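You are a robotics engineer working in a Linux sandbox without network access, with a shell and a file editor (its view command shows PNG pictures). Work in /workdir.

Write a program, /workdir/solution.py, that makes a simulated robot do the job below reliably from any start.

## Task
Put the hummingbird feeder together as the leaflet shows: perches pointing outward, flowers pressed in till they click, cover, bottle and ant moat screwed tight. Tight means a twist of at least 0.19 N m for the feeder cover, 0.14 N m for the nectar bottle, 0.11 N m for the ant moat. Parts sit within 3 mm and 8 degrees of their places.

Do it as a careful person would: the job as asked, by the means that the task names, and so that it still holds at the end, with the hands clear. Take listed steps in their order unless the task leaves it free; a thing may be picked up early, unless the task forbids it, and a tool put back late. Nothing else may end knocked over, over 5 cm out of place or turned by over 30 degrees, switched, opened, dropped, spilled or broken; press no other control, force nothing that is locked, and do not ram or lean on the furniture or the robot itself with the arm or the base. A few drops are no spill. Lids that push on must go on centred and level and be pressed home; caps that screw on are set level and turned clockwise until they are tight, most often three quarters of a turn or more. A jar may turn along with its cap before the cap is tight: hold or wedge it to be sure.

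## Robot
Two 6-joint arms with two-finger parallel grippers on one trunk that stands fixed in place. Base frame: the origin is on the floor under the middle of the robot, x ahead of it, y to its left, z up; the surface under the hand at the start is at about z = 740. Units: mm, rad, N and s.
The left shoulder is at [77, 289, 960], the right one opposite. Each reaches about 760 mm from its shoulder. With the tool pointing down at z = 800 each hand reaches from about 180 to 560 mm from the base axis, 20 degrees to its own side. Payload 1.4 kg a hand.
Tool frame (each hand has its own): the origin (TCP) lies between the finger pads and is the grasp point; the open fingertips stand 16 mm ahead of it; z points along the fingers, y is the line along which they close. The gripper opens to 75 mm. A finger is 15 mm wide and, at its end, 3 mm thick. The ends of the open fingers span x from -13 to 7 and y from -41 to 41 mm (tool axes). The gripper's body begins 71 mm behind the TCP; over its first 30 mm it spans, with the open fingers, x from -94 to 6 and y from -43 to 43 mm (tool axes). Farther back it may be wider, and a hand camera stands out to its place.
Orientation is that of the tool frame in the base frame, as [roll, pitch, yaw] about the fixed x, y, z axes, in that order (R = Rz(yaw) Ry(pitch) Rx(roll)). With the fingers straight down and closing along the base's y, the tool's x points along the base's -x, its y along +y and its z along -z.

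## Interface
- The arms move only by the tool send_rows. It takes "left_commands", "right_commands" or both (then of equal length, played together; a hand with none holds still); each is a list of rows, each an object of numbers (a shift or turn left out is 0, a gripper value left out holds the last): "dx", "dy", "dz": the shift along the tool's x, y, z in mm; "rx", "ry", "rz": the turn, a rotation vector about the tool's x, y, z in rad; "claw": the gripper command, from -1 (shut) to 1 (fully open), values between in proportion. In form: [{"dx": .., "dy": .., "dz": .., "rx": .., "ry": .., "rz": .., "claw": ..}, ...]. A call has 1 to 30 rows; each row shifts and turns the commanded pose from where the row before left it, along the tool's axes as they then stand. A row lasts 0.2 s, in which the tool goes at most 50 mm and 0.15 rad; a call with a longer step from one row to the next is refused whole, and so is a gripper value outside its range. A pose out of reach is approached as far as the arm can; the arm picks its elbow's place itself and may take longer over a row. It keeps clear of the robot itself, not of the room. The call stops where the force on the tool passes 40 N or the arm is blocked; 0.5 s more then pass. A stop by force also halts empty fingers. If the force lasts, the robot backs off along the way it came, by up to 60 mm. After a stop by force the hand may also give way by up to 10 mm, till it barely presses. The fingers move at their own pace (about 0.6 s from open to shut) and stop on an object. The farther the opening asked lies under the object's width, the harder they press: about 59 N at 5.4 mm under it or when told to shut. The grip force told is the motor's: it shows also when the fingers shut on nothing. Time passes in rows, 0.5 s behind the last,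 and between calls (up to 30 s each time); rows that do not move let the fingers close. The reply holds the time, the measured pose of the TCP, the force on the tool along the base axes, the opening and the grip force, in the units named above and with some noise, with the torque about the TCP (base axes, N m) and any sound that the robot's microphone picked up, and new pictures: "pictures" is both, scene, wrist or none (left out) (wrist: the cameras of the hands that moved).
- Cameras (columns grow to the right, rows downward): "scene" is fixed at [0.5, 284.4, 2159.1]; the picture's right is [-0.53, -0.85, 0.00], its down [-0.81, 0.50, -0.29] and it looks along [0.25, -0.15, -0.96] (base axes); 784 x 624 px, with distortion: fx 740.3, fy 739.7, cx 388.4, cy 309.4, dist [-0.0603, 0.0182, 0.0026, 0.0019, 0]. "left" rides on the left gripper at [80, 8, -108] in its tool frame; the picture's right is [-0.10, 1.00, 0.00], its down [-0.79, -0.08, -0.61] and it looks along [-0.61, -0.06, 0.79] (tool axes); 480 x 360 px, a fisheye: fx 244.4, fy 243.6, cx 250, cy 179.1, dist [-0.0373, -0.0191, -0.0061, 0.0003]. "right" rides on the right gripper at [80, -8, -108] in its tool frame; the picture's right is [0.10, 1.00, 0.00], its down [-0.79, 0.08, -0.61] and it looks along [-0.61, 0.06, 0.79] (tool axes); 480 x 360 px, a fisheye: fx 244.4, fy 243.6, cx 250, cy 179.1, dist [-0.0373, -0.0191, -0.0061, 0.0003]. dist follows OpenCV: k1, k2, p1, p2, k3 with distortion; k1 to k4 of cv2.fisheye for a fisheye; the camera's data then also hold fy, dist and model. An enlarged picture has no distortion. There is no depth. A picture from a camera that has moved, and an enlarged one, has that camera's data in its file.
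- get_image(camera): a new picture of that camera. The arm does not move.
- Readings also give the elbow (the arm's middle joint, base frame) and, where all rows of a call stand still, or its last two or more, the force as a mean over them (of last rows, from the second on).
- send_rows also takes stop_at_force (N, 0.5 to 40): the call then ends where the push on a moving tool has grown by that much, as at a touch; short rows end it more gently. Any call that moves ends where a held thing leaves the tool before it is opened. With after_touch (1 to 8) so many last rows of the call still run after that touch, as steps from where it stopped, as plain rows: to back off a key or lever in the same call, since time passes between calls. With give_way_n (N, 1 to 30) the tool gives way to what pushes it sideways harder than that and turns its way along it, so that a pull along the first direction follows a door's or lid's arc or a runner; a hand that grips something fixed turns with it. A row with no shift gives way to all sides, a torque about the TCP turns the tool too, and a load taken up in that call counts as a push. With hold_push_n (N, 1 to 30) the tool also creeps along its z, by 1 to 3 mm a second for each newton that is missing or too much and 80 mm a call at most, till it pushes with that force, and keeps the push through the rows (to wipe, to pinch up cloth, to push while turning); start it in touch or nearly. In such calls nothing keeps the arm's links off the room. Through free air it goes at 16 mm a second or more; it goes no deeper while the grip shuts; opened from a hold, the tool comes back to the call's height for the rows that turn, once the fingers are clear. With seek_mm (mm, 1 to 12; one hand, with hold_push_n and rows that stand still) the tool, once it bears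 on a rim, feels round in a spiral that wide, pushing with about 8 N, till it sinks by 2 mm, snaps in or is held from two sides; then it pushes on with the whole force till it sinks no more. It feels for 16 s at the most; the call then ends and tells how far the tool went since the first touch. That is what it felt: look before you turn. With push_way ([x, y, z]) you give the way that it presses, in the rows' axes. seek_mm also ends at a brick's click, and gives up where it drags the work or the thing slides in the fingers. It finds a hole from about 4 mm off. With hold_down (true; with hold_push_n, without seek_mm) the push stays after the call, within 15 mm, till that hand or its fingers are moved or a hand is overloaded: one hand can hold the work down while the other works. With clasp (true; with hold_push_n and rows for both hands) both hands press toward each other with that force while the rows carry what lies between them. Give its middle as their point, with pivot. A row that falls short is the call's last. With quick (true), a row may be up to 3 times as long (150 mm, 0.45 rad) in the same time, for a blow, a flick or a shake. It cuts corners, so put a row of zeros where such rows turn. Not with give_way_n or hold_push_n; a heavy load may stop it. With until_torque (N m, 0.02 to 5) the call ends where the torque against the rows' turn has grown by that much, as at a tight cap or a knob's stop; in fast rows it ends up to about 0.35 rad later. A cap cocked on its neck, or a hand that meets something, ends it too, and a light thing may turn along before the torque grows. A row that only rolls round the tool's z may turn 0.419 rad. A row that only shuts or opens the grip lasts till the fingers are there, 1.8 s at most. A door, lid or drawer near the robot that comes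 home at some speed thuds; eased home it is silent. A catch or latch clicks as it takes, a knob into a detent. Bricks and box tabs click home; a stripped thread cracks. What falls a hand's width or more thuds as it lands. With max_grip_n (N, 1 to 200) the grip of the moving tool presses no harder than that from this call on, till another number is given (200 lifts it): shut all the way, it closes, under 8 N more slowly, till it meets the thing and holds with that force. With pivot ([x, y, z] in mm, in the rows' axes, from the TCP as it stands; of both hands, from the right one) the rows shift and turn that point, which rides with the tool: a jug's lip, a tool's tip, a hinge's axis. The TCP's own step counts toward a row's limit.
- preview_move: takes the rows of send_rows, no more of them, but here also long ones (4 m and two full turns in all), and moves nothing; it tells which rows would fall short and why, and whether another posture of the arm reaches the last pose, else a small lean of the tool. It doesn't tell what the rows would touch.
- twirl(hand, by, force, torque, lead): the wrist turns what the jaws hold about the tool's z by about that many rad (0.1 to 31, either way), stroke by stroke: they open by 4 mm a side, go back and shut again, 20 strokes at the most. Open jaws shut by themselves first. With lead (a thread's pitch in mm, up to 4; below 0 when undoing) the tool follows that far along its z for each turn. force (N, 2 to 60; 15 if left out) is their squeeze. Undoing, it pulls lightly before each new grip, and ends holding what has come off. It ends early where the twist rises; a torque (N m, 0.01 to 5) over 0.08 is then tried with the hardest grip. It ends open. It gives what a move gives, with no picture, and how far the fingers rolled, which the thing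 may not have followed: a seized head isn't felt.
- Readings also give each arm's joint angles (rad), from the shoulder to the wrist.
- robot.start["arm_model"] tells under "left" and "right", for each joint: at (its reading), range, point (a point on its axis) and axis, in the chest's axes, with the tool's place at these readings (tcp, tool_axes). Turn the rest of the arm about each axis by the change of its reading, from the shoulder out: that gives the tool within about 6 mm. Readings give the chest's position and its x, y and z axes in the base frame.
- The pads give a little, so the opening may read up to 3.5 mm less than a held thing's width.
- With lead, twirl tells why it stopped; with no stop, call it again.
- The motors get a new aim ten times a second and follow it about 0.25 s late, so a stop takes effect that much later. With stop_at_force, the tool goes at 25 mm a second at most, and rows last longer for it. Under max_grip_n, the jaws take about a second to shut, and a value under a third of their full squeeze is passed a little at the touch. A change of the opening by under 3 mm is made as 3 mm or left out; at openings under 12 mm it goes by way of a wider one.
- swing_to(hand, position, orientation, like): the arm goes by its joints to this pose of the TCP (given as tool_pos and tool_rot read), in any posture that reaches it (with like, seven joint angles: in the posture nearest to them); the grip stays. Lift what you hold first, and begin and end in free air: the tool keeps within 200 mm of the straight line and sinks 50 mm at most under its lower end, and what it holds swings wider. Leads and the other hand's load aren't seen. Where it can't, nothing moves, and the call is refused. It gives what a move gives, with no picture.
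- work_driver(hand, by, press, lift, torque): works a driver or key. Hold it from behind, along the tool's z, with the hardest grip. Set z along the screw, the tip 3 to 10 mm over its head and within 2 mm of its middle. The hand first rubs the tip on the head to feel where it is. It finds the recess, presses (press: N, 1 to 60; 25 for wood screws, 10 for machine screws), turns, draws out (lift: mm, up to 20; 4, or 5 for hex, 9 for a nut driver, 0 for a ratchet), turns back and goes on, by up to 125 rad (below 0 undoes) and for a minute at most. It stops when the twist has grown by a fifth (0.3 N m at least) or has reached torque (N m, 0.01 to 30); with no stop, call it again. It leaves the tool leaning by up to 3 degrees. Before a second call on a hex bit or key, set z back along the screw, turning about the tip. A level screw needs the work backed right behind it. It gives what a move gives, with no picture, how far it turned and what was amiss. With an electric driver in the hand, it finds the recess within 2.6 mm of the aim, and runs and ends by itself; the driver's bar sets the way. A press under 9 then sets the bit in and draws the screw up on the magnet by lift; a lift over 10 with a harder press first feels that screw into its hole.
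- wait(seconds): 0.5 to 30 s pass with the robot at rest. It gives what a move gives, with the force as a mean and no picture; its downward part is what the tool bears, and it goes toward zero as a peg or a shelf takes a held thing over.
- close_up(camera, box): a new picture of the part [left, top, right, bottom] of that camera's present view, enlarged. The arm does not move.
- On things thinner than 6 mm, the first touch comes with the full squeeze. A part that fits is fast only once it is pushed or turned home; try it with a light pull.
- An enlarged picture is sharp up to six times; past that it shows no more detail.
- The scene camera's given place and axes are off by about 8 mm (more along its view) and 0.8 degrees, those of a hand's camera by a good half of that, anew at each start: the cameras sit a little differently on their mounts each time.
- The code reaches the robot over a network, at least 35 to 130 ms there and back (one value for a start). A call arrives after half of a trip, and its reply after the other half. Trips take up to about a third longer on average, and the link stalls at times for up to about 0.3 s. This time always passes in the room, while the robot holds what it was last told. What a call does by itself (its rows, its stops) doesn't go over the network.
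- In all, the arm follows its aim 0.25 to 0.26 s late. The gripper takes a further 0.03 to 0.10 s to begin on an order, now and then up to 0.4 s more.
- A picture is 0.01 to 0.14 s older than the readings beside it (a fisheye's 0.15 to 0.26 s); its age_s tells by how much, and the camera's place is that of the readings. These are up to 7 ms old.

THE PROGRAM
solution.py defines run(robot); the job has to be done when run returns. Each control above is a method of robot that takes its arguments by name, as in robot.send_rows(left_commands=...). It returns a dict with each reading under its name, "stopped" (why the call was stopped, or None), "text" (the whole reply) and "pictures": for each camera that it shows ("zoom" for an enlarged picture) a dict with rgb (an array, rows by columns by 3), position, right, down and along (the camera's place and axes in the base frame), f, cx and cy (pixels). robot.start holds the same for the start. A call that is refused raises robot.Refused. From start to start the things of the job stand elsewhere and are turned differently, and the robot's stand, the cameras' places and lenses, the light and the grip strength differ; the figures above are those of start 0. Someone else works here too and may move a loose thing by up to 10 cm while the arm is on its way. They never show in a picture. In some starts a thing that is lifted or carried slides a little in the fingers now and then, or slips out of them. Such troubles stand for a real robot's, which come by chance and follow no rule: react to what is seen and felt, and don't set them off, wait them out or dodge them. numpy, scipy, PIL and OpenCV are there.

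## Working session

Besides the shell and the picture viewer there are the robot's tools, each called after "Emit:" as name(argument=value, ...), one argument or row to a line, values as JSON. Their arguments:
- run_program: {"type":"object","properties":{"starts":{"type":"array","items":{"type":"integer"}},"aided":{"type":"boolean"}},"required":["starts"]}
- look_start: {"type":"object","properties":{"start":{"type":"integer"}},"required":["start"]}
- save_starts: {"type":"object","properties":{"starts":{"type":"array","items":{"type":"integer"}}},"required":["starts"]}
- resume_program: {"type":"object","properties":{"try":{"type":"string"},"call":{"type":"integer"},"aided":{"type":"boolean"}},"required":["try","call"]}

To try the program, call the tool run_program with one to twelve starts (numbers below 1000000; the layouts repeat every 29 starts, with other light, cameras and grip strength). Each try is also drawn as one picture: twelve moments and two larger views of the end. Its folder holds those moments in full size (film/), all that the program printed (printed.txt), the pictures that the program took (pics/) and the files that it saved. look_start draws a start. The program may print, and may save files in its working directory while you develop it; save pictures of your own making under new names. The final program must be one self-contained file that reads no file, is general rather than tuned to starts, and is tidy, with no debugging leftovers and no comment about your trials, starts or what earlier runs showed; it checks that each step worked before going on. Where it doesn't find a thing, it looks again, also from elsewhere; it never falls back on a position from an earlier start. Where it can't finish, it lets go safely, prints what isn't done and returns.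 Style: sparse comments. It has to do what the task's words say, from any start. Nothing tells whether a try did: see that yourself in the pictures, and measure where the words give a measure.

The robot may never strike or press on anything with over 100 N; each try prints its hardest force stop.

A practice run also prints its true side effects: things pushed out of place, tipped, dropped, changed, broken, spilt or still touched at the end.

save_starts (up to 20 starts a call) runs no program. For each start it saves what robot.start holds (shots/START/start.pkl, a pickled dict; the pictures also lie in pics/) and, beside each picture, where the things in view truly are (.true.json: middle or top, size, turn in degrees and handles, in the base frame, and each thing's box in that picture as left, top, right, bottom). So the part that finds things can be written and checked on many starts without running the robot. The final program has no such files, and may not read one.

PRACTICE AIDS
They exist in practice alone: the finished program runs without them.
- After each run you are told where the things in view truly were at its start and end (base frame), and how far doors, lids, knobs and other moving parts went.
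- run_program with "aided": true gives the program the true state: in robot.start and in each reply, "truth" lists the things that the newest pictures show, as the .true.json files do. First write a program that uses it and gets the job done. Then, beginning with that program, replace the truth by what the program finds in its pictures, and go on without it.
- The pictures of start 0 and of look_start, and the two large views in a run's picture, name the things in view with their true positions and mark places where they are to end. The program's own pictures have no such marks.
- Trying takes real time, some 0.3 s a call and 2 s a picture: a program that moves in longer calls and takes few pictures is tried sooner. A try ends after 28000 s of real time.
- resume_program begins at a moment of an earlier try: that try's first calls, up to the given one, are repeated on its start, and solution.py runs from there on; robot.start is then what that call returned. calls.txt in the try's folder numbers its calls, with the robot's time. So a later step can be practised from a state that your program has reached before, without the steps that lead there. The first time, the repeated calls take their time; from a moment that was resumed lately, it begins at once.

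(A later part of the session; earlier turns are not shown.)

```bash
cd /workdir; cat > summ.py <<'E'
import json,pickle,sys,numpy as np
for s in list(range(31))+[58]:
    th={}
    try: st=pickle.load(open(f'shots/{s}/start.pkl','rb'))
    except: continue
    for c in ('scene','left','right'):
        for t in json.load(open(f'shots/{s}/pics/000_{c}.true.json'))['things']:
            th[(t['name'],tuple(t['centre']))]=t
    print('==',s,'L',st['left_tool_pos'],'R',st['right_tool_pos'],'cam',st['pictures']['scene']['position'].round(),st['pictures']['scene']['rgb'].shape, st['pictures']['scene']['f'])
    by={}
    for (n,c),t in th.items(): by.setdefault(n,[]).append(t)
    for n in sorted(by):
        print('  ',n,' '.join('(%d,%d,%d y%d t%d)'%(*t['centre'],t['yaw'],t['tilt']) for t in by[n]), by[n][0]['size'] if n not in('perch','feeding flower') or by[n][0]['size'] not in ([46,36,26],[27,26,21]) else '')
E
python3 summ.py
```

```text
== 0 L [317.9, 103.3, 981.8] R [309.1, -127.3, 981.5] cam [   0.  284. 2159.] (624, 784, 3) 740.3
   ant moat (548,-431,762 y-108 t90) [45.0, 45.0, 67.0]
   bottle block (563,-311,755 y-98 t0) [100.0, 90.0, 30.0]
   drying board (400,240,750 y-90 t0) [270.0, 130.0, 20.0]
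   feeder basin (478,-58,754 y28 t0) [174.0, 165.0, 28.0]
   feeder cover (332,-322,756 y85 t0) [130.0, 130.0, 32.0]
   feeding flower (482,348,750 y-105 t0) (545,152,750 y124 t0) (277,367,750 y63 t0) (244,-76,750 y86 t0) (531,212,750 y172 t0) 
   nectar bottle (539,-229,827 y-28 t0) [56.0, 56.0, 174.0]
   perch (257,315,746 y84 t27) (253,96,746 y-163 t27) (328,168,754 y-70 t4) (314,-17,746 y77 t27) (562,385,746 y41 t27) 
== 1 L [272.0, 440.8, 987.5] R [329.2, -218.4, 959.2] cam [ 224.    9. 1882.] (624, 784, 3) 609.1
   ant moat (502,-474,762 y-124 t90) [45.0, 45.0, 67.0]
   bottle block (599,-362,755 y-83 t0) [100.0, 90.0, 30.0]
   drying board (450,240,750 y-90 t0) [270.0, 130.0, 20.0]
   feeder basin (540,-44,754 y-79 t0) [174.0, 165.0, 28.0]
   feeder cover (390,-247,756 y-70 t0) [130.0, 130.0, 32.0]
   feeding flower (368,414,750 y-27 t0) (410,189,762 y-44 t0) (408,-86,750 y-88 t0) (340,260,750 y-147 t0) (522,-178,750 y88 t0) 
   nectar bottle (694,-297,768 y33 t90) [56.0, 56.0, 174.0]
   perch (387,34,746 y-84 t27) (340,139,746 y-39 t27) (581,466,746 y72 t27) (328,-68,746 y144 t27) (621,138,746 y39 t27) 
== 2 L [286.4, 172.2, 998.5] R [320.1, -93.9, 959.6] cam [  88.  157. 2210.] (624, 784, 3) 790.9
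   ant moat (377,-377,762 y106 t90) [45.0, 45.0, 67.0]
   bottle block (509,-165,755 y-94 t0) [100.0, 90.0, 30.0]
   drying board (400,340,750 y-90 t0) [270.0, 130.0, 20.0]
   feeder basin (472,32,754 y-151 t0) [174.0, 165.0, 28.0]
   feeder cover (343,-212,756 y-105 t0) [130.0, 130.0, 32.0]
   feeding flower (516,442,750 y45 t0) (253,367,750 y100 t0) (491,506,750 y-52 t0) (519,183,750 y-19 t0) (315,244,750 y2 t0) 
   nectar bottle (587,-176,768 y91 t90) [56.0, 56.0, 174.0]
   perch (329,561,746 y121 t27) (248,433,746 y-118 t27) (269,97,746 y-57 t27) (565,274,746 y23 t27) (265,196,746 y51 t27) 
== 3 L [271.7, 446.6, 983.4] R [335.5, -208.3, 958.3] cam [  44.  136. 1826.] (624, 784, 3) 697.7
   ant moat (436,-380,762 y-127 t90) [45.0, 45.0, 67.0]
   bottle block (615,-256,755 y-92 t0) [100.0, 90.0, 30.0]
   drying board (500,290,750 y-90 t0) [270.0, 130.0, 20.0]
   feeder basin (545,0,754 y-90 t0) [174.0, 165.0, 28.0]
   feeder cover (401,-197,756 y-78 t0) [130.0, 130.0, 32.0]
   feeding flower (372,381,750 y-173 t0) (415,465,750 y140 t0) (404,-51,750 y143 t0) (425,407,752 y114 t51) (580,240,750 y75 t0) 
   nectar bottle (566,-159,768 y-80 t90) [56.0, 56.0, 174.0]
   perch (366,279,746 y-19 t27) (640,473,746 y113 t27) (343,202,746 y143 t27) (614,144,746 y140 t27) (649,220,746 y55 t27) 
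== 4 L [284.5, 426.0, 958.5] R [322.9, -227.2, 959.5] cam [ 166. -281. 1856.] (624, 784, 3) 535.5
   ant moat (417,-413,762 y-39 t90) [45.0, 45.0, 67.0]
   bottle block (623,-341,755 y-89 t0) [100.0, 90.0, 30.0]
   drying board (500,240,750 y-90 t0) [270.0, 130.0, 20.0]
   feeder basin (441,-101,754 y-87 t0) [174.0, 165.0, 28.0]
   feeder cover (682,-535,756 y34 t0) [130.0, 130.0, 32.0]
   feeding flower (425,231,752 y49 t50) (610,283,750 y-70 t0) (559,394,750 y72 t0) (335,138,750 y174 t0) (581,138,750 y-9 t39) 
   nectar bottle (633,-253,768 y171 t90) [56.0, 56.0, 174.0]
   perch (363,290,746 y-103 t27) (670,199,746 y-81 t27) (421,33,746 y-109 t27) (401,155,746 y-28 t27) (676,137,746 y71 t27) 
== 5 L [292.3, 165.4, 1024.0] R [271.9, -43.8, 959.1] cam [ 248.   30. 1793.] (624, 784, 3) 524.9
   ant moat (436,-25,762 y-55 t90) [45.0, 45.0, 67.0]
   bottle block (569,-124,755 y-79 t0) [100.0, 90.0, 30.0]
   drying board (450,390,750 y-90 t0) [270.0, 130.0, 20.0]
   feeder basin (535,122,754 y-174 t0) [174.0, 165.0, 28.0]
   feeder cover (389,-180,756 y178 t0) [130.0, 130.0, 32.0]
   feeding flower (311,485,750 y-35 t0) (560,422,750 y118 t0) (326,328,750 y169 t0) (426,586,750 y169 t0) (531,356,750 y135 t0) 
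   nectar bottle (594,-28,768 y-130 t90) [56.0, 56.0, 174.0]
   perch (296,228,746 y149 t27) (668,218,746 y94 t27) (345,126,746 y-68 t27) (333,556,746 y-79 t27) (339,35,746 y-37 t27) 
== 6 L [262.0, 461.3, 1000.6] R [346.7, -188.9, 959.4] cam [ 192.  -73. 1905.] (624, 784, 3) 616.2
   ant moat (548,-53,762 y131 t90) [45.0, 45.0, 67.0]
   bottle block (500,-200,755 y-90 t0) [100.0, 90.0, 30.0]
   drying board (400,340,750 y-90 t0) [270.0, 130.0, 20.0]
   feeder basin (302,-43,754 y-8 t0) [174.0, 165.0, 28.0]
   feeder cover (307,-236,756 y87 t0) [130.0, 130.0, 32.0]
   feeding flower (484,202,750 y99 t0) (427,532,750 y101 t0) (489,323,750 y146 t0) (577,58,750 y87 t0) (544,243,750 y107 t0) 
   nectar bottle (375,-412,768 y-140 t90) [56.0, 56.0, 174.0]
   perch (308,98,746 y-61 t27) (262,300,746 y-160 t27) (251,388,746 y-177 t27) (301,527,746 y-7 t27) (524,29,746 y-12 t27) 
== 7 L [314.6, 302.6, 981.1] R [272.7, 15.4, 982.1] cam [ 182.  435. 1819.] (624, 784, 3) 568.2
   ant moat (479,-329,762 y14 t90) [45.0, 45.0, 67.0]
   bottle block (558,-55,755 y-122 t0) [100.0, 90.0, 30.0]
   drying board (472,381,750 y-89 t0) [270.0, 130.0, 20.0]
   feeder basin (431,130,754 y88 t0) [174.0, 165.0, 28.0]
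   feeder cover (356,-94,756 y169 t0) [130.0, 130.0, 32.0]
   feeding flower (307,245,750 y111 t0) (397,546,750 y85 t0) (391,465,750 y-112 t0) (557,285,750 y136 t0) (551,403,750 y-38 t0) 
   nectar bottle (601,-121,827 y0 t0) [56.0, 56.0, 174.0]
   perch (346,370,746 y28 t27) (311,534,746 y-166 t27) (539,573,746 y147 t27) (494,329,761 y1 t0) (300,99,746 y-83 t27) 
== 8 L [295.6, 401.1, 980.5] R [313.7, -240.5, 1006.8] cam [ 211.   29. 1898.] (624, 784, 3) 613.0
   ant moat (573,-445,762 y54 t90) [45.0, 45.0, 67.0]
   bottle block (550,-300,755 y-90 t0) [100.0, 90.0, 30.0]
   drying board (450,240,750 y-90 t0) [270.0, 130.0, 20.0]
   feeder basin (495,-50,754 y-90 t0) [174.0, 165.0, 28.0]
   feeder cover (403,-280,756 y180 t0) [130.0, 130.0, 32.0]
   feeding flower (573,137,750 y-53 t0) (353,305,750 y93 t0) (371,255,750 y93 t0) (344,171,750 y-109 t0) (570,209,750 y-57 t0) 
   nectar bottle (410,-488,768 y-89 t90) [56.0, 56.0, 174.0]
   perch (287,77,746 y-170 t27) (308,457,746 y107 t27) (338,-86,746 y114 t27) (632,-130,746 y62 t27) (627,-39,746 y-105 t27) 
== 9 L [277.9, 435.4, 980.1] R [295.3, -156.8, 981.4] cam [ 184. -226. 1861.] (624, 784, 3) 683.1
   ant moat (478,-523,762 y-100 t90) [45.0, 45.0, 67.0]
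   bottle block (553,-258,755 y-64 t0) [100.0, 90.0, 30.0]
   drying board (420,312,750 y-90 t0) [270.0, 130.0, 20.0]
   feeder basin (555,-27,754 y170 t0) [174.0, 165.0, 28.0]
   feeder cover (371,-271,756 y176 t0) [130.0, 130.0, 32.0]
   feeding flower (307,401,751 y-74 t124) (310,271,750 y44 t0) (468,126,750 y176 t0) (408,479,750 y-180 t0) (607,111,750 y81 t0) 
   nectar bottle (547,-344,827 y-62 t0) [56.0, 56.0, 174.0]
   perch (632,375,746 y-83 t27) (549,342,746 y29 t27) (531,175,746 y-139 t27) (344,103,746 y31 t27) (340,13,746 y152 t27) 
== 10 L [307.2, 250.1, 957.9] R [272.1, -23.4, 958.6] cam [ 107.   51. 2243.] (624, 784, 3) 790.9
   ant moat (620,-395,762 y-77 t90) [45.0, 45.0, 67.0]
   bottle block (634,-184,755 y-80 t0) [100.0, 90.0, 30.0]
   drying board (450,390,750 y-90 t0) [270.0, 130.0, 20.0]
   feeder basin (446,95,754 y-72 t0) [174.0, 165.0, 28.0]
   feeder cover (435,-185,756 y-117 t0) [130.0, 130.0, 32.0]
   feeding flower (376,242,750 y76 t0) (575,412,750 y-79 t0) (468,549,750 y-178 t0) (302,85,750 y80 t0) (570,310,750 y-112 t0) 
   nectar bottle (587,-99,768 y-180 t90) [56.0, 56.0, 174.0]
   perch (372,570,746 y165 t27) (299,474,746 y92 t27) (301,264,746 y-142 t27) (372,345,755 y-23 t5) (659,478,746 y169 t27) 
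== 11 L [320.5, 100.1, 959.0] R [353.6, -175.9, 959.6] cam [ 217.  -10. 1887.] (624, 784, 3) 589.8
   ant moat (318,-365,762 y-28 t90) [45.0, 45.0, 67.0]
   bottle block (500,-250,755 y-90 t0) [100.0, 90.0, 30.0]
   drying board (400,290,750 y-90 t0) [270.0, 130.0, 20.0]
   feeder basin (502,-37,754 y96 t0) [174.0, 165.0, 28.0]
   feeder cover (370,-227,756 y84 t0) [130.0, 130.0, 32.0]
   feeding flower (311,184,750 y121 t0) (493,376,750 y-34 t0) (496,260,750 y-14 t0) (292,335,750 y-140 t0) (282,-120,750 y-128 t0) 
   nectar bottle (485,-475,768 y-89 t90) [56.0, 56.0, 174.0]
   perch (295,451,746 y-77 t27) (249,120,746 y-107 t27) (242,250,746 y94 t27) (567,250,746 y-165 t27) (345,44,746 y-82 t27) 
== 12 L [299.0, 152.9, 1025.9] R [267.6, -61.6, 1002.2] cam [  98.   27. 2183.] (624, 784, 3) 790.9
   ant moat (592,-103,762 y-173 t90) [45.0, 45.0, 67.0]
   bottle block (567,-289,755 y-89 t0) [100.0, 90.0, 30.0]
   drying board (450,290,750 y-90 t0) [270.0, 130.0, 20.0]
   feeder basin (378,11,754 y-61 t0) [174.0, 165.0, 28.0]
   feeder cover (407,-252,756 y30 t0) [130.0, 130.0, 32.0]
   feeding flower (368,465,750 y-43 t0) (330,172,750 y9 t0) (532,313,750 y119 t0) (300,248,750 y-148 t0) (559,118,750 y83 t0) 
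   nectar bottle (675,-301,767 y-15 t90) [56.0, 56.0, 174.0]
   perch (682,238,746 y-27 t27) (471,342,761 y0 t0) (313,397,746 y-40 t27) (359,226,746 y-5 t27) (540,32,746 y5 t27) 
== 13 L [248.0, 476.8, 959.1] R [316.8, -109.4, 959.3] cam [ 219. -143. 1837.] (624, 784, 3) 585.9
   ant moat (390,9,762 y94 t90) [45.0, 45.0, 67.0]
   bottle block (611,-92,755 y-101 t0) [100.0, 90.0, 30.0]
   drying board (450,440,750 y-90 t0) [270.0, 130.0, 20.0]
   feeder basin (524,101,754 y90 t0) [174.0, 165.0, 28.0]
   feeder cover (416,-239,756 y-122 t0) [130.0, 130.0, 32.0]
   feeding flower (574,334,750 y-81 t0) (362,405,750 y-6 t0) (466,224,750 y13 t0) (298,415,750 y13 t0) (542,245,750 y49 t0) 
   nectar bottle (626,-201,768 y-49 t90) [56.0, 56.0, 174.0]
   perch (358,623,746 y-10 t27) (312,553,746 y161 t27) (352,226,746 y-6 t27) (583,437,746 y67 t27) (594,592,746 y-58 t27) 
== 14 L [251.1, 468.5, 980.3] R [257.2, -91.4, 1007.7] cam [  61.  299. 2157.] (624, 784, 3) 790.9
   ant moat (472,-443,762 y-115 t90) [45.0, 45.0, 67.0]
   bottle block (496,-309,755 y-81 t0) [100.0, 90.0, 30.0]
   drying board (450,240,750 y-90 t0) [270.0, 130.0, 20.0]
   feeder basin (480,-75,754 y101 t0) [174.0, 165.0, 28.0]
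   feeder cover (339,-357,756 y12 t0) [130.0, 130.0, 32.0]
   feeding flower (549,199,750 y-122 t0) (372,85,750 y132 t0) (342,401,750 y155 t0) (333,-42,750 y-78 t0) (341,-128,750 y1 t0) 
   nectar bottle (543,-227,827 y147 t0) [56.0, 56.0, 174.0]
   perch (524,411,746 y98 t27) (306,108,746 y-128 t27) (467,445,746 y-93 t27) (659,281,746 y-164 t27) (300,17,746 y160 t27) 
== 15 L [312.6, 117.8, 993.8] R [304.6, -136.6, 1003.5] cam [ -42. 1283. 2009.] (624, 784, 3) 790.9
   ant moat (497,-184,762 y-15 t90) [45.0, 45.0, 67.0]
   bottle block (600,-250,755 y-90 t0) [100.0, 90.0, 30.0]
   drying board (489,310,750 y-88 t0) [270.0, 130.0, 20.0]
   feeder basin (545,1,754 y-92 t0) [174.0, 165.0, 28.0]
   feeder cover (443,-307,756 y-4 t0) [130.0, 130.0, 32.0]
   feeding flower (595,320,750 y-85 t0) (521,506,751 y-90 t124) (374,322,750 y6 t0) (356,261,750 y-38 t0) (383,-33,750 y-98 t0) 
   nectar bottle (581,-384,768 y162 t90) [56.0, 56.0, 174.0]
   perch (643,131,746 y-38 t27) (361,114,746 y165 t27) (370,37,746 y86 t27) (353,202,746 y85 t27) (656,244,746 y38 t27) 
== 16 L [245.7, 478.8, 999.5] R [318.0, -101.3, 960.0] cam [ 202.  117. 1903.] (624, 784, 3) 621.5
   ant moat (696,-144,762 y-156 t90) [45.0, 45.0, 67.0]
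   bottle block (600,-200,755 y-90 t0) [100.0, 90.0, 30.0]
   drying board (512,340,750 y-86 t0) [270.0, 130.0, 20.0]
   feeder basin (455,30,754 y100 t0) [174.0, 165.0, 28.0]
   feeder cover (454,-398,756 y-50 t0) [130.0, 130.0, 32.0]
   feeding flower (592,150,750 y79 t0) (420,489,750 y40 t0) (382,201,750 y-28 t0) (593,268,752 y126 t53) (623,392,750 y-39 t0) 
   nectar bottle (693,5,768 y-56 t90) [56.0, 56.0, 174.0]
   perch (376,303,746 y108 t27) (685,172,746 y-72 t27) (356,396,746 y66 t27) (687,90,746 y-83 t27) (424,571,746 y123 t27) 
== 17 L [244.0, 480.2, 998.1] R [268.2, -56.3, 983.2] cam [ 323.  166. 1881.] (624, 784, 3) 657.2
   ant moat (393,31,762 y-23 t90) [45.0, 45.0, 67.0]
   bottle block (600,-150,755 y-90 t0) [100.0, 90.0, 30.0]
   drying board (463,381,750 y-86 t0) [270.0, 130.0, 20.0]
   feeder basin (545,100,754 y-90 t0) [174.0, 165.0, 28.0]
   feeder cover (440,-186,756 y-75 t0) [130.0, 130.0, 32.0]
   feeding flower (531,478,752 y-84 t52) (390,274,750 y-117 t0) (448,227,750 y-99 t0) (561,568,750 y25 t0) (663,144,750 y112 t0) 
   nectar bottle (426,-326,768 y-78 t90) [56.0, 56.0, 174.0]
   perch (636,247,746 y-138 t27) (331,201,746 y-159 t27) (661,382,746 y-163 t27) (382,568,746 y106 t27) (412,132,746 y44 t27) 
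== 18 L [242.3, 481.9, 957.7] R [267.2, -64.1, 1007.1] cam [  98. -920. 1541.] (624, 784, 3) 790.9
   ant moat (522,-46,762 y88 t90) [45.0, 45.0, 67.0]
   bottle block (550,-150,755 y-90 t0) [100.0, 90.0, 30.0]
   drying board (450,390,750 y-90 t0) [270.0, 130.0, 20.0]
   feeder basin (495,100,754 y-90 t0) [174.0, 165.0, 28.0]
   feeder cover (345,-143,756 y-119 t0) [130.0, 130.0, 32.0]
   feeding flower (525,222,750 y113 t0) (314,200,750 y-109 t0) (607,132,750 y-102 t0) (401,558,750 y-97 t0) (304,76,750 y168 t0) 
   nectar bottle (566,-263,768 y-143 t90) [56.0, 56.0, 174.0]
   perch (592,311,746 y-162 t27) (307,471,746 y-111 t27) (307,343,746 y-76 t27) (580,235,746 y-176 t27) (613,409,746 y137 t27) 
== 19 L [275.3, 574.9, 958.5] R [320.8, -91.3, 958.6] cam [ 275.  -48. 1810.] (624, 784, 3) 543.0
   ant moat (313,33,762 y123 t90) [45.0, 45.0, 67.0]
   bottle block (550,-100,755 y-90 t0) [100.0, 90.0, 30.0]
   drying board (450,440,750 y-90 t0) [270.0, 130.0, 20.0]
   feeder basin (495,150,754 y-90 t0) [174.0, 165.0, 28.0]
   feeder cover (397,-116,756 y97 t0) [130.0, 130.0, 32.0]
   feeding flower (585,394,750 y41 t0) (359,583,750 y-7 t0) (364,487,750 y158 t0) (538,385,750 y171 t0) (362,358,750 y-173 t0) 
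   nectar bottle (475,-267,768 y43 t90) [56.0, 56.0, 174.0]
   perch (575,278,746 y-127 t27) (315,217,746 y-10 t27) (331,131,746 y-151 t27) (624,133,746 y-152 t27) (292,340,746 y-107 t27) 
== 20 L [271.9, 443.6, 957.1] R [291.4, -163.3, 1003.2] cam [ 230.  102. 1834.] (624, 784, 3) 579.5
   ant moat (517,-411,762 y-70 t90) [45.0, 45.0, 67.0]
   bottle block (550,-300,755 y-90 t0) [100.0, 90.0, 30.0]
   drying board (450,240,750 y-92 t0) [270.0, 130.0, 20.0]
   feeder basin (373,-131,754 y-3 t0) [174.0, 165.0, 28.0]
   feeder cover (377,-373,756 y49 t0) [130.0, 130.0, 32.0]
   feeding flower (482,66,750 y166 t0) (483,416,750 y-146 t0) (568,153,750 y-44 t0) (362,429,750 y74 t0) (553,336,750 y95 t0) 
   nectar bottle (628,-45,768 y-146 t90) [56.0, 56.0, 174.0]
   perch (309,223,746 y-72 t27) (611,50,746 y-82 t27) (520,260,755 y-176 t7) (318,294,746 y-67 t27) (302,8,746 y-80 t27) 
== 21 L [347.4, 192.3, 959.2] R [262.8, -79.6, 984.9] cam [  64. -100. 2175.] (624, 784, 3) 779.2
   ant moat (663,-165,762 y-117 t90) [45.0, 45.0, 67.0]
   bottle block (550,-200,755 y-90 t0) [100.0, 90.0, 30.0]
   drying board (450,340,750 y-90 t0) [270.0, 130.0, 20.0]
   feeder basin (512,56,754 y20 t0) [174.0, 165.0, 28.0]
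   feeder cover (385,-157,756 y84 t0) [130.0, 130.0, 32.0]
   feeding flower (349,233,750 y51 t0) (455,524,751 y-165 t124) (362,492,750 y130 t39) (286,6,750 y130 t0) (357,123,750 y-71 t0) 
   nectar bottle (400,-344,768 y108 t90) [56.0, 56.0, 174.0]
   perch (291,178,746 y110 t27) (681,92,746 y16 t27) (298,77,746 y-70 t27) (661,285,746 y178 t27) (317,329,746 y170 t27) 
== 22 L [270.1, 447.0, 1021.3] R [303.0, -140.0, 981.6] cam [ 189. -152. 2212.] (624, 784, 3) 728.7
   ant moat (480,-457,762 y125 t90) [45.0, 45.0, 67.0]
   bottle block (602,-278,755 y-93 t0) [100.0, 90.0, 30.0]
   drying board (550,290,750 y-90 t0) [270.0, 130.0, 20.0]
   feeder basin (609,-29,754 y-51 t0) [174.0, 165.0, 28.0]
   feeder cover (454,-261,756 y-19 t0) [130.0, 130.0, 32.0]
   feeding flower (455,263,750 y148 t0) (679,240,750 y113 t0) (426,30,750 y-42 t0) (530,456,750 y-152 t0) (446,85,750 y-14 t0) 
   nectar bottle (736,-447,768 y29 t90) [56.0, 56.0, 174.0]
   perch (438,368,746 y90 t27) (455,146,746 y16 t27) (660,393,746 y-49 t27) (479,443,754 y-75 t4) (418,-39,746 y-163 t27) 
== 23 L [324.1, 230.5, 958.9] R [261.0, -84.5, 987.9] cam [  54.  209. 2171.] (624, 784, 3) 790.9
   ant moat (519,-362,762 y166 t90) [45.0, 45.0, 67.0]
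   drying board (550,290,750 y-90 t0) [270.0, 130.0, 20.0]
   feeder basin (476,-14,754 y-156 t0) [174.0, 165.0, 28.0]
   feeder cover (485,-223,756 y-84 t0) [130.0, 130.0, 32.0]
   feeding flower (640,120,750 y98 t0) (473,212,750 y-23 t39) (587,462,750 y-116 t0) (382,137,750 y52 t0) (665,172,750 y89 t0) 
   nectar bottle (684,-93,768 y-113 t90) [56.0, 56.0, 174.0]
   perch (528,142,755 y70 t5) (392,207,746 y-99 t27) (442,468,746 y-117 t27) (766,248,746 y34 t27) (410,368,746 y-88 t27) 
== 24 L [261.1, 461.1, 958.7] R [252.1, -104.3, 1014.9] cam [ 103.  -96. 2192.] (624, 784, 3) 790.9
   ant moat (385,-432,762 y26 t90) [45.0, 45.0, 67.0]
   drying board (450,290,750 y-90 t0) [270.0, 130.0, 20.0]
   feeder basin (518,-6,754 y-105 t0) [174.0, 165.0, 28.0]
   feeder cover (357,-211,756 y81 t0) [130.0, 130.0, 32.0]
   feeding flower (318,117,750 y160 t0) (375,338,752 y116 t51) (296,303,750 y-15 t0) (545,441,750 y20 t0) (283,-41,750 y-110 t0) 
   nectar bottle (678,-350,768 y-101 t90) [56.0, 56.0, 174.0]
   perch (350,502,746 y-101 t27) (300,181,746 y-134 t27) (530,238,752 y-98 t73) (351,-17,746 y-169 t27) (598,231,746 y-62 t27) 
== 25 L [274.1, 440.7, 957.7] R [299.6, -148.4, 997.6] cam [ 186. -193. 1804.] (624, 784, 3) 586.3
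   ant moat (512,-298,762 y-29 t90) [45.0, 45.0, 67.0]
   bottle block (607,-183,755 y-102 t0) [100.0, 90.0, 30.0]
   drying board (499,328,750 y-92 t0) [270.0, 130.0, 20.0]
   feeder basin (513,18,754 y0 t0) [174.0, 165.0, 28.0]
   feeder cover (383,-323,756 y-174 t0) [130.0, 130.0, 32.0]
   feeding flower (343,351,750 y173 t0) (403,402,750 y126 t180) (657,196,750 y-107 t0) (613,436,750 y127 t0) (371,486,750 y-47 t0) 
   nectar bottle (649,-275,768 y-160 t90) [56.0, 56.0, 174.0]
   perch (383,201,746 y-20 t27) (431,545,746 y-166 t27) (391,65,746 y91 t27) (652,107,746 y91 t27) (639,-6,746 y-123 t27) 
== 26 L [290.0, 410.7, 956.6] R [329.8, -218.1, 959.4] cam [ 108. -128. 2188.] (624, 784, 3) 790.9
   ant moat (664,-47,762 y-145 t90) [45.0, 45.0, 67.0]
   bottle block (607,-283,755 y-111 t0) [100.0, 90.0, 30.0]
   drying board (500,240,750 y-90 t0) [270.0, 130.0, 20.0]
   feeder basin (485,-21,754 y1 t0) [174.0, 165.0, 28.0]
   feeder cover (411,-326,756 y172 t0) [130.0, 130.0, 32.0]
   feeding flower (617,311,750 y-110 t0) (344,137,750 y77 t0) (335,-55,750 y-105 t0) (590,239,750 y140 t0) (633,168,750 y101 t0) 
   nectar bottle (616,-395,768 y147 t90) [56.0, 56.0, 174.0]
   perch (350,379,746 y-96 t27) (540,455,746 y100 t27) (409,170,746 y-2 t27) (369,302,746 y157 t27) (555,-159,746 y50 t27) 
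== 27 L [315.4, 240.4, 1028.6] R [264.1, -68.3, 1002.5] cam [ 281.  201. 1856.] (624, 784, 3) 599.8
   ant moat (501,-108,762 y80 t90) [45.0, 45.0, 67.0]
   drying board (550,390,750 y-90 t0) [270.0, 130.0, 20.0]
   feeder basin (624,101,754 y-107 t0) [174.0, 165.0, 28.0]
   feeder cover (436,-250,756 y23 t0) [130.0, 130.0, 32.0]
   feeding flower (459,453,750 y-2 t0) (566,557,750 y149 t0) (382,328,750 y84 t0) (409,383,750 y155 t0) (645,347,750 y80 t0) 
   nectar bottle (414,33,768 y80 t90) [56.0, 56.0, 174.0]
   perch (620,488,755 y136 t6) (416,240,746 y32 t27) (464,405,746 y115 t27) (390,506,746 y-178 t27) (415,132,746 y100 t27) 
== 28 L [277.6, 435.1, 1009.2] R [331.8, -214.2, 1002.2] cam [ 168. -765. 1534.] (624, 784, 3) 675.9
   ant moat (579,-448,762 y-9 t90) [45.0, 45.0, 67.0]
   bottle block (619,-323,755 y-97 t0) [100.0, 90.0, 30.0]
   drying board (450,190,750 y-90 t0) [270.0, 130.0, 20.0]
   feeder basin (499,-63,754 y-85 t0) [174.0, 165.0, 28.0]
   feeder cover (420,-322,756 y92 t0) [130.0, 130.0, 32.0]
   feeding flower (352,240,750 y-121 t0) (499,352,750 y68 t0) (532,67,750 y-60 t0) (630,-36,750 y-11 t0) (305,139,750 y-29 t0) 
   nectar bottle (727,-461,768 y-62 t90) [56.0, 56.0, 174.0]
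   perch (621,128,746 y21 t27) (300,369,746 y-178 t27) (429,377,746 y-114 t27) (339,-17,746 y-150 t27) (326,54,746 y-144 t27) 
== 29 L [265.7, 448.7, 1019.0] R [289.7, -166.4, 981.4] cam [  56. -177. 2190.] (624, 784, 3) 790.9
   ant moat (548,-431,762 y-108 t90) [45.0, 45.0, 67.0]
   bottle block (563,-311,755 y-98 t0) [100.0, 90.0, 30.0]
   drying board (400,240,750 y-90 t0) [270.0, 130.0, 20.0]
   feeder basin (478,-58,754 y28 t0) [174.0, 165.0, 28.0]
   feeder cover (332,-322,756 y85 t0) [130.0, 130.0, 32.0]
   feeding flower (482,348,750 y-105 t0) (545,152,750 y124 t0) (277,367,750 y63 t0) (244,-76,750 y86 t0) (531,212,750 y172 t0) 
   nectar bottle (539,-229,827 y-28 t0) [56.0, 56.0, 174.0]
   perch (257,315,746 y84 t27) (253,96,746 y-163 t27) (328,168,754 y-70 t4) (314,-17,746 y77 t27) (562,385,746 y41 t27) 
== 30 L [323.2, 92.1, 959.3] R [329.4, -218.7, 959.4] cam [ 178. -111. 1864.] (624, 784, 3) 634.5
   ant moat (502,-474,762 y-124 t90) [45.0, 45.0, 67.0]
   bottle block (599,-362,755 y-83 t0) [100.0, 90.0, 30.0]
   drying board (450,240,750 y-90 t0) [270.0, 130.0, 20.0]
   feeder basin (540,-44,754 y-79 t0) [174.0, 165.0, 28.0]
   feeder cover (390,-247,756 y-70 t0) [130.0, 130.0, 32.0]
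   feeding flower (368,414,750 y-27 t0) (410,189,762 y-44 t0) (408,-86,750 y-88 t0) (340,260,750 y-147 t0) (522,-178,750 y88 t0) 
   nectar bottle (694,-297,768 y33 t90) [56.0, 56.0, 174.0]
   perch (387,34,746 y-84 t27) (340,139,746 y-39 t27) (581,466,746 y72 t27) (328,-68,746 y144 t27) (621,138,746 y39 t27) 
== 58 L [265.4, 448.6, 1017.0] R [251.2, -107.1, 1016.2] cam [ 174.  -69. 1865.] (624, 784, 3) 593.7
   ant moat (548,-431,762 y-108 t90) [45.0, 45.0, 67.0]
   drying board (400,240,750 y-90 t0) [270.0, 130.0, 20.0]
   feeder basin (478,-58,754 y28 t0) [174.0, 165.0, 28.0]
   feeder cover (332,-322,756 y85 t0) [130.0, 130.0, 32.0]
   feeding flower (482,348,750 y-105 t0) (545,152,750 y124 t0) (277,367,750 y63 t0) (244,-76,750 y86 t0) (531,212,750 y172 t0) 
   nectar bottle (539,-229,827 y-28 t0) [56.0, 56.0, 174.0]
   perch (257,315,746 y84 t27) (253,96,746 y-163 t27) (328,168,754 y-70 t4) (314,-17,746 y77 t27) (562,385,746 y41 t27) 
```

```bash
cd /workdir; cat > solution.py <<'E'
import numpy as np
from PIL import Image
def run(robot):
    boxes=[(330,35,590,200),(335,55,465,135),(460,45,590,130),(335,120,465,200),(455,115,585,195),(370,215,475,315),(185,255,350,345),(500,165,620,280),(615,280,675,325),(300,320,450,400)]
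    for i,b in enumerate(boxes):
        r=robot.close_up(camera='scene',box=list(b))
        p=r['pictures']['zoom']
        print({k:(v if k!='rgb' else v.shape) for k,v in p.items()})
        print(r['text'])
E
```

```text
(no output)
```

Emit:
run_program(
  starts=[1],
  aided=true,
)

```text
start 1: the program ran to its end; ended at 1 s after 10 calls; force stops 0; side effects: none; picture: runs/004_start1/film.png
truly, at the start (base frame, mm): feeder basin middle [540.0, -44.0, 754.0], turned -79.0 degrees; perch middle [387.0, 34.0, 746.0], turned -84.0 degrees; perch middle [340.0, 139.0, 746.0], turned -39.0 degrees; perch middle [581.0, 466.0, 746.0], turned 72.0 degrees; perch middle [328.0, -68.0, 746.0], turned 144.0 degrees; perch middle [621.0, 138.0, 746.0], turned 39.0 degrees; feeder cover middle [390.0, -247.0, 756.0], turned -70.0 degrees; feeding flower middle [368.0, 414.0, 750.0], turned -27.0 degrees; feeding flower middle [410.0, 189.0, 762.0], turned -44.0 degrees; feeding flower middle [408.0, -86.0, 750.0], turned -88.0 degrees; feeding flower middle [340.0, 260.0, 750.0], turned -147.0 degrees; feeding flower middle [522.0, -178.0, 750.0], turned 88.0 degrees; nectar bottle middle [694.0, -297.0, 768.0], turned 33.0 degrees; ant moat middle [502.0, -474.0, 762.0], turned -124.0 degrees; drying board middle [450.0, 240.0, 750.0], turned -90.0 degrees; bottle block middle [599.0, -362.0, 755.0], turned -83.0 degrees
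truly, at the end (base frame, mm): feeder basin middle [540.0, -44.0, 754.0], turned -79.0 degrees; perch middle [387.0, 34.0, 746.0], turned -84.0 degrees; perch middle [340.0, 139.0, 746.0], turned -39.0 degrees; perch middle [581.0, 466.0, 746.0], turned 72.0 degrees; perch middle [328.0, -68.0, 746.0], turned 144.0 degrees; perch middle [621.0, 138.0, 746.0], turned 39.0 degrees; feeder cover middle [390.0, -247.0, 756.0], turned -70.0 degrees; feeding flower middle [368.0, 414.0, 750.0], turned -27.0 degrees; feeding flower middle [410.0, 189.0, 762.0], turned -44.0 degrees; feeding flower middle [408.0, -86.0, 750.0], turned -88.0 degrees; feeding flower middle [340.0, 260.0, 750.0], turned -147.0 degrees; feeding flower middle [522.0, -178.0, 750.0], turned 88.0 degrees; nectar bottle middle [694.0, -297.0, 768.0], turned 33.0 degrees; ant moat middle [502.0, -474.0, 762.0], turned -124.0 degrees; drying board middle [450.0, 240.0, 750.0], turned -90.0 degrees; bottle block middle [599.0, -362.0, 755.0], turned -83.0 degrees
'rgb': (630, 784, 3)}
5.95 times; it has an f, cx and cy of its own
{'position': array([ 224. ,    8.8, 1882.3]), 'right': array([ 0.0566, -0.9984,  0.    ]), 'down': array([-0.9778, -0.0554, -0.2019]), 'along': array([ 0.2016,  0.0114, -0.9794]), 'f': 3590.7, 'cx': -424.2, 'cy': 1644.1, 'age_s': 0.078, 'rgb': (630, 784, 3)}
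5.90 times; it has an f, cx and cy of its own
{'position': array([ 224. ,    8.8, 1882.3]), 'right': array([ 0.0566, -0.9984,  0.    ]), 'down': array([-0.9778, -0.0554, -0.2019]), 'along': array([ 0.2016,  0.0114, -0.9794]), 'f': 3644.0, 'cx': 322.6, 'cy': 1215.3, 'age_s': 0.081, 'rgb': (630, 784, 3)}
5.98 times; it has an f, cx and cy of its own
{'position': array([ 224. ,    8.8, 1882.3]), 'right': array([ 0.0566, -0.9984,  0.    ]), 'down': array([-0.9778, -0.0554, -0.2019]), 'along': array([ 0.2016,  0.0114, -0.9794]), 'f': 3618.3, 'cx': -396.8, 'cy': 1242.4, 'age_s': 0.074, 'rgb': (630, 784, 3)}
5.94 times; it has an f, cx and cy of its own
{'position': array([ 224. ,    8.8, 1882.3]), 'right': array([ 0.0566, -0.9984,  0.    ]), 'down': array([-0.9778, -0.0554, -0.2019]), 'along': array([ 0.2016,  0.0114, -0.9794]), 'f': 3819.1, 'cx': 177.5, 'cy': 594.6, 'age_s': 0.068, 'rgb': (630, 784, 3)}
6.27 times; it has an f, cx and cy of its own
{'position': array([ 224. ,    8.8, 1882.3]), 'right': array([ 0.0566, -0.9984,  0.    ]), 'down': array([-0.9778, -0.0554, -0.2019]), 'along': array([ 0.2016,  0.0114, -0.9794]), 'f': 2859.8, 'cx': 964.2, 'cy': 360.4, 'age_s': 0.071, 'rgb': (630, 784, 3)}
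4.70 times; it has an f, cx and cy of its own
{'position': array([ 224. ,    8.8, 1882.3]), 'right': array([ 0.0566, -0.9984,  0.    ]), 'down': array([-0.9778, -0.0554, -0.2019]), 'along': array([ 0.2016,  0.0114, -0.9794]), 'f': 3278.2, 'cx': -538.6, 'cy': 788.5, 'age_s': 0.074, 'rgb': (630, 784, 3)}
5.38 times; it has an f, cx and cy of its own
{'position': array([ 224. ,    8.8, 1882.3]), 'right': array([ 0.0566, -0.9984,  0.    ]), 'down': array([-0.9778, -0.0554, -0.2019]), 'along': array([ 0.2016,  0.0114, -0.9794]), 'f': 7747.9, 'cx': -2899.5, 'cy': 407.8, 'age_s': 0.068, 'rgb': (630, 784, 3)}
12.72 times; it has an f, cx and cy of its own
{'position': array([ 224. ,    8.8, 1882.3]), 'right': array([ 0.0566, -0.9984,  0.    ]), 'down': array([-0.9778, -0.0554, -0.2019]), 'along': array([ 0.2016,  0.0114, -0.9794]), 'f': 3176.7, 'cx': 462.4, 'cy': 50.4, 'age_s': 0.071, 'rgb': (630, 784, 3)}
5.22 times; it has an f, cx and cy of its own
```

```bash
cd /workdir; ls runs/004_start1 runs/004_start1/pics; cat runs/004_start1/calls.txt
```

```text
runs/004_start1:
calls.txt
film
film.png
pics
printed.txt
solution.py

runs/004_start1/pics:
000_left.json
000_left.png
000_right.json
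000_right.png
000_scene.json
000_scene.png
001_zoom.json
001_zoom.png
002_zoom.json
002_zoom.png
003_zoom.json
003_zoom.png
004_zoom.json
004_zoom.png
005_zoom.json
005_zoom.png
006_zoom.json
006_zoom.png
007_zoom.json
007_zoom.png
008_zoom.json
008_zoom.png
009_zoom.json
009_zoom.png
010_zoom.json
010_zoom.png
1 0.1 s close_up
2 0.1 s close_up
3 0.2 s close_up
4 0.2 s close_up
5 0.3 s close_up
6 0.4 s close_up
7 0.4 s close_up
8 0.5 s close_up
9 0.6 s close_up
10 0.6 s close_up
```

View /workdir/runs/004_start1/pics/002_zoom.png

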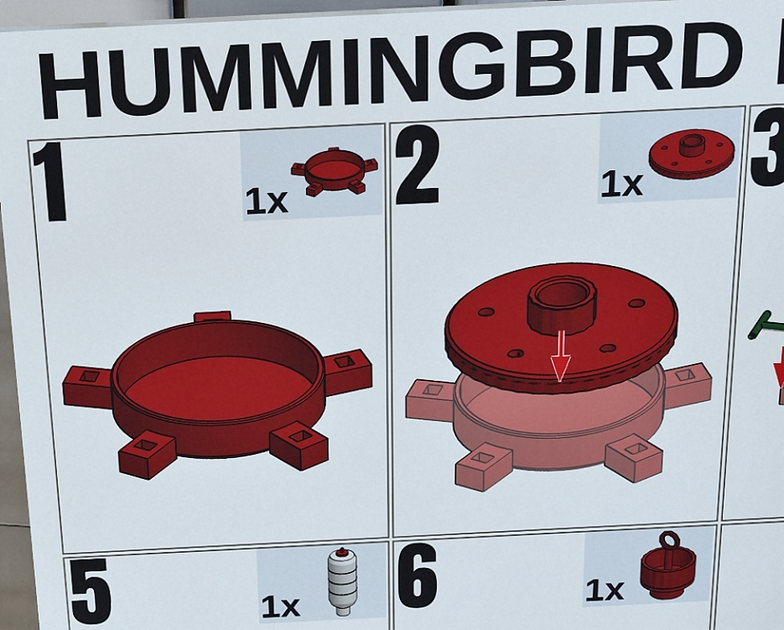

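View /workdir/runs/004_start1/pics/003_zoom.png

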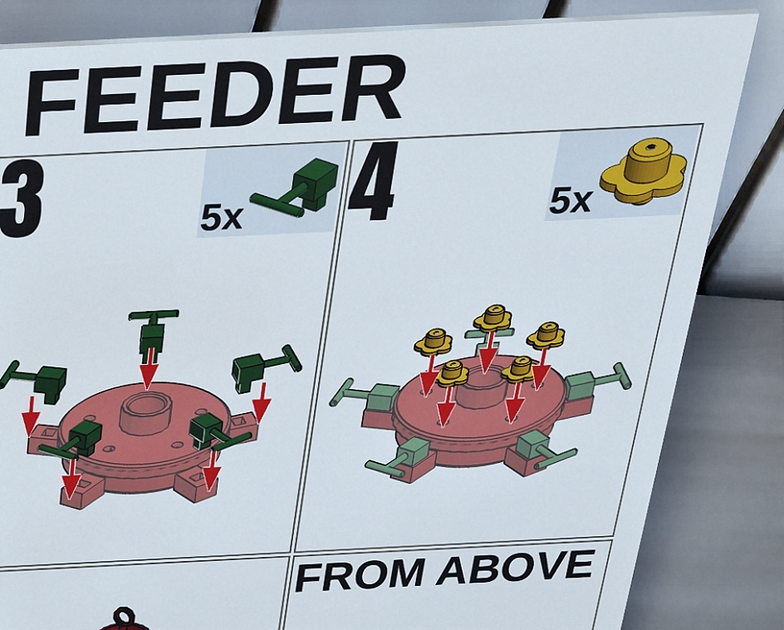

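View /workdir/runs/004_start1/pics/004_zoom.png

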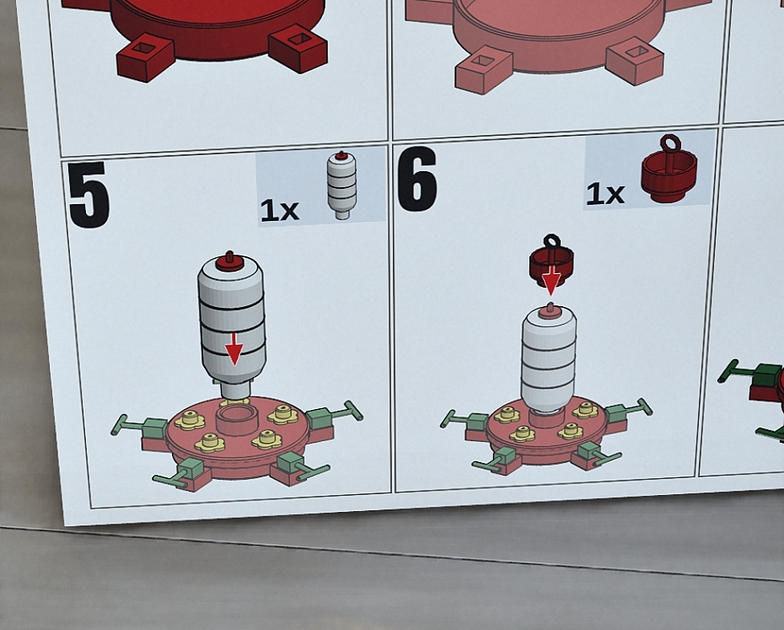

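View /workdir/runs/004_start1/pics/005_zoom.png

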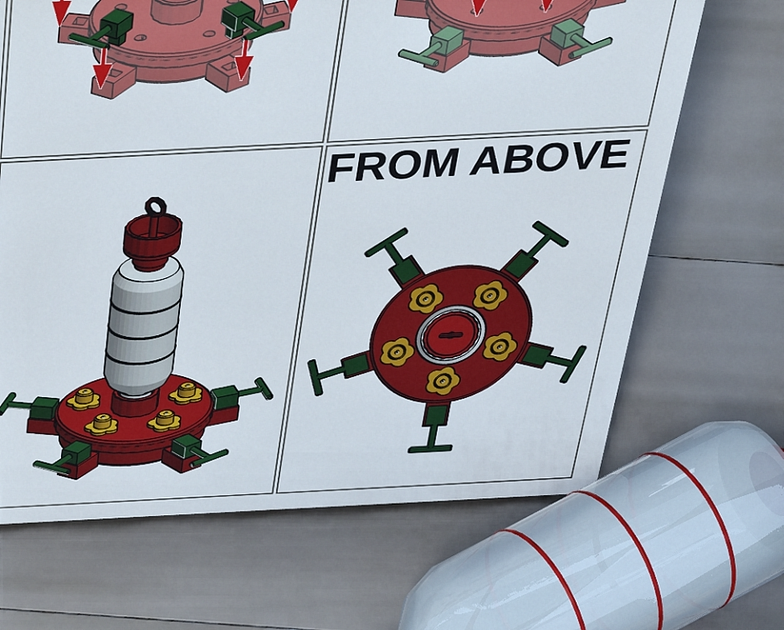

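View /workdir/runs/004_start1/pics/006_zoom.png

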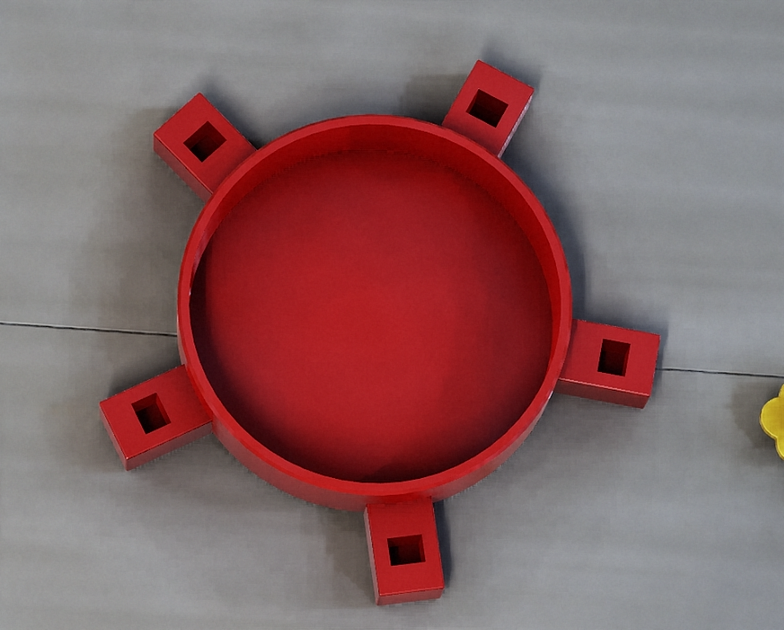

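View /workdir/runs/004_start1/pics/007_zoom.png

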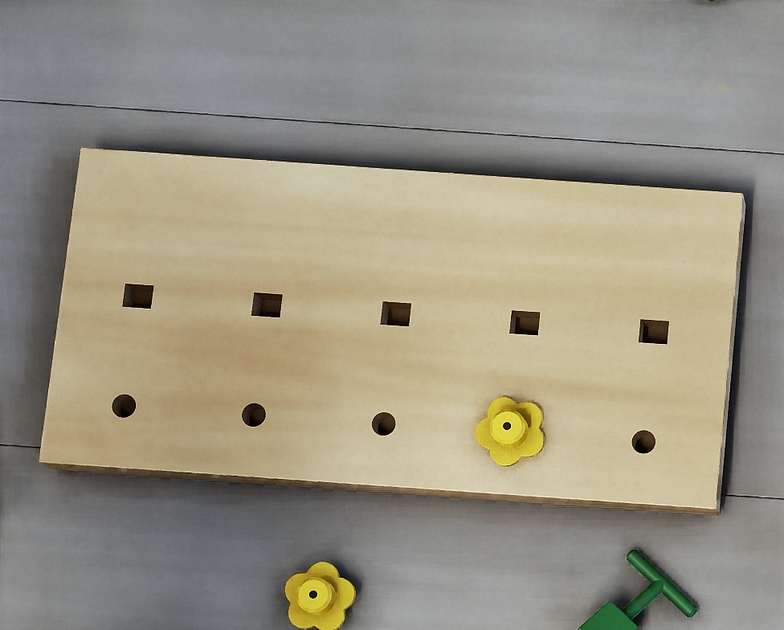

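View /workdir/runs/004_start1/pics/008_zoom.png

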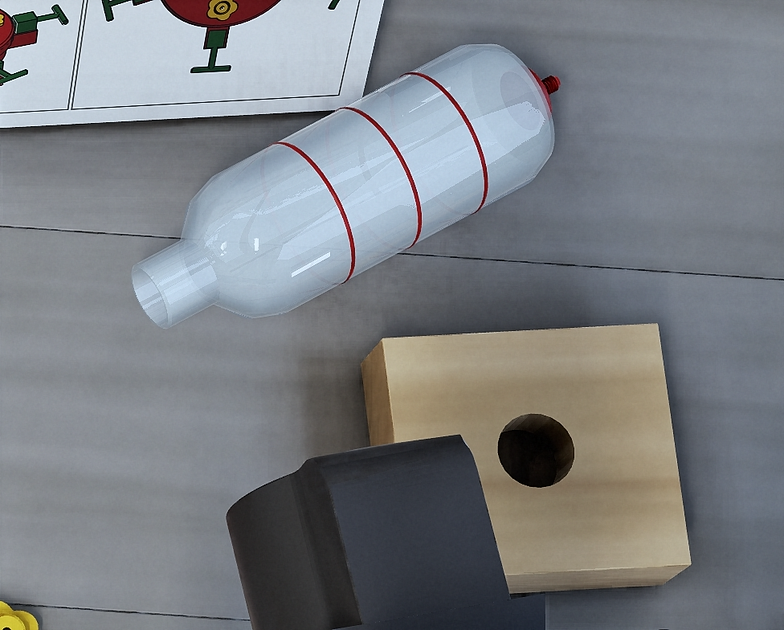

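View /workdir/runs/004_start1/pics/010_zoom.png

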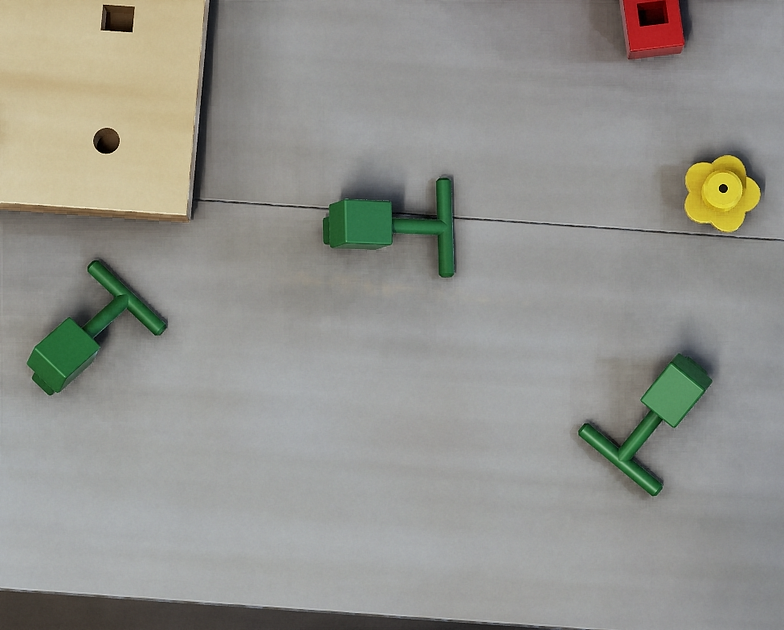

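```bash
cd /workdir; cat > solution.py <<'E'
import numpy as np, os, time
from scipy.spatial.transform import Rotation as Ro
def pose(r,h): return np.array(r[h+'_tool_pos']), Ro.from_euler('xyz',r[h+'_tool_rot']).as_matrix()
def show(r,h,tag):
    p,R=pose(r,h)
    print(tag,r['time_s'],p,np.degrees(Ro.from_matrix(R@np.diag([-1,1,-1])).as_rotvec()).round(2),r[h+'_wrist_force'],r[h+'_moment'],r[h+'_gripper_width'],r[h+'_finger_force'],r['stopped'])
def run(robot):
    print(os.getcwd(), os.path.exists('/workdir/summ.py'), os.cpu_count())
    print([a for a in dir(robot) if not a.startswith('_')])
    r=robot.start; show(r,'right','start')
    r=robot.send_rows(right_commands=[{'dz':0}]); show(r,'right','zero'); print(r['text']); print(r.keys())
    for i in range(3):
        r=robot.send_rows(right_commands=[{'dz':40}]); show(r,'right','dz40')
    for i in range(6):
        r=robot.send_rows(right_commands=[{'dx':-1}]); show(r,'right','dx-1')
    for i in range(8):
        r=robot.send_rows(right_commands=[{'dx':1}]); show(r,'right','dx+1')
    for i in range(6):
        r=robot.send_rows(right_commands=[{'dy':1}]); show(r,'right','dy+1')
    for i in range(8):
        r=robot.send_rows(right_commands=[{'dy':-1}]); show(r,'right','dy-1')
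    for i in range(6):
        r=robot.send_rows(right_commands=[{'dz':-1}]); show(r,'right','dz-1')
    for i in range(8):
        r=robot.send_rows(right_commands=[{'dz':1}]); show(r,'right','dz+1')
    r=robot.wait(seconds=2); show(r,'right','wait')
    r=robot.get_image(camera='right')
    r=robot.close_up(camera='right',box=[130,100,370,280]); print(r['text'],r.keys())
    r=robot.send_rows(right_commands=[{'claw':-0.5}]); show(r,'right','claw')
    r=robot.close_up(camera='right',box=[170,110,330,230])
    r=robot.send_rows(right_commands=[{'claw':-1}]); show(r,'right','claw')
    r=robot.close_up(camera='right',box=[170,110,330,230])
    r=robot.preview_move(right_commands=[{'dx':-400}]); print(r)
E
```

```text
(no output)
```

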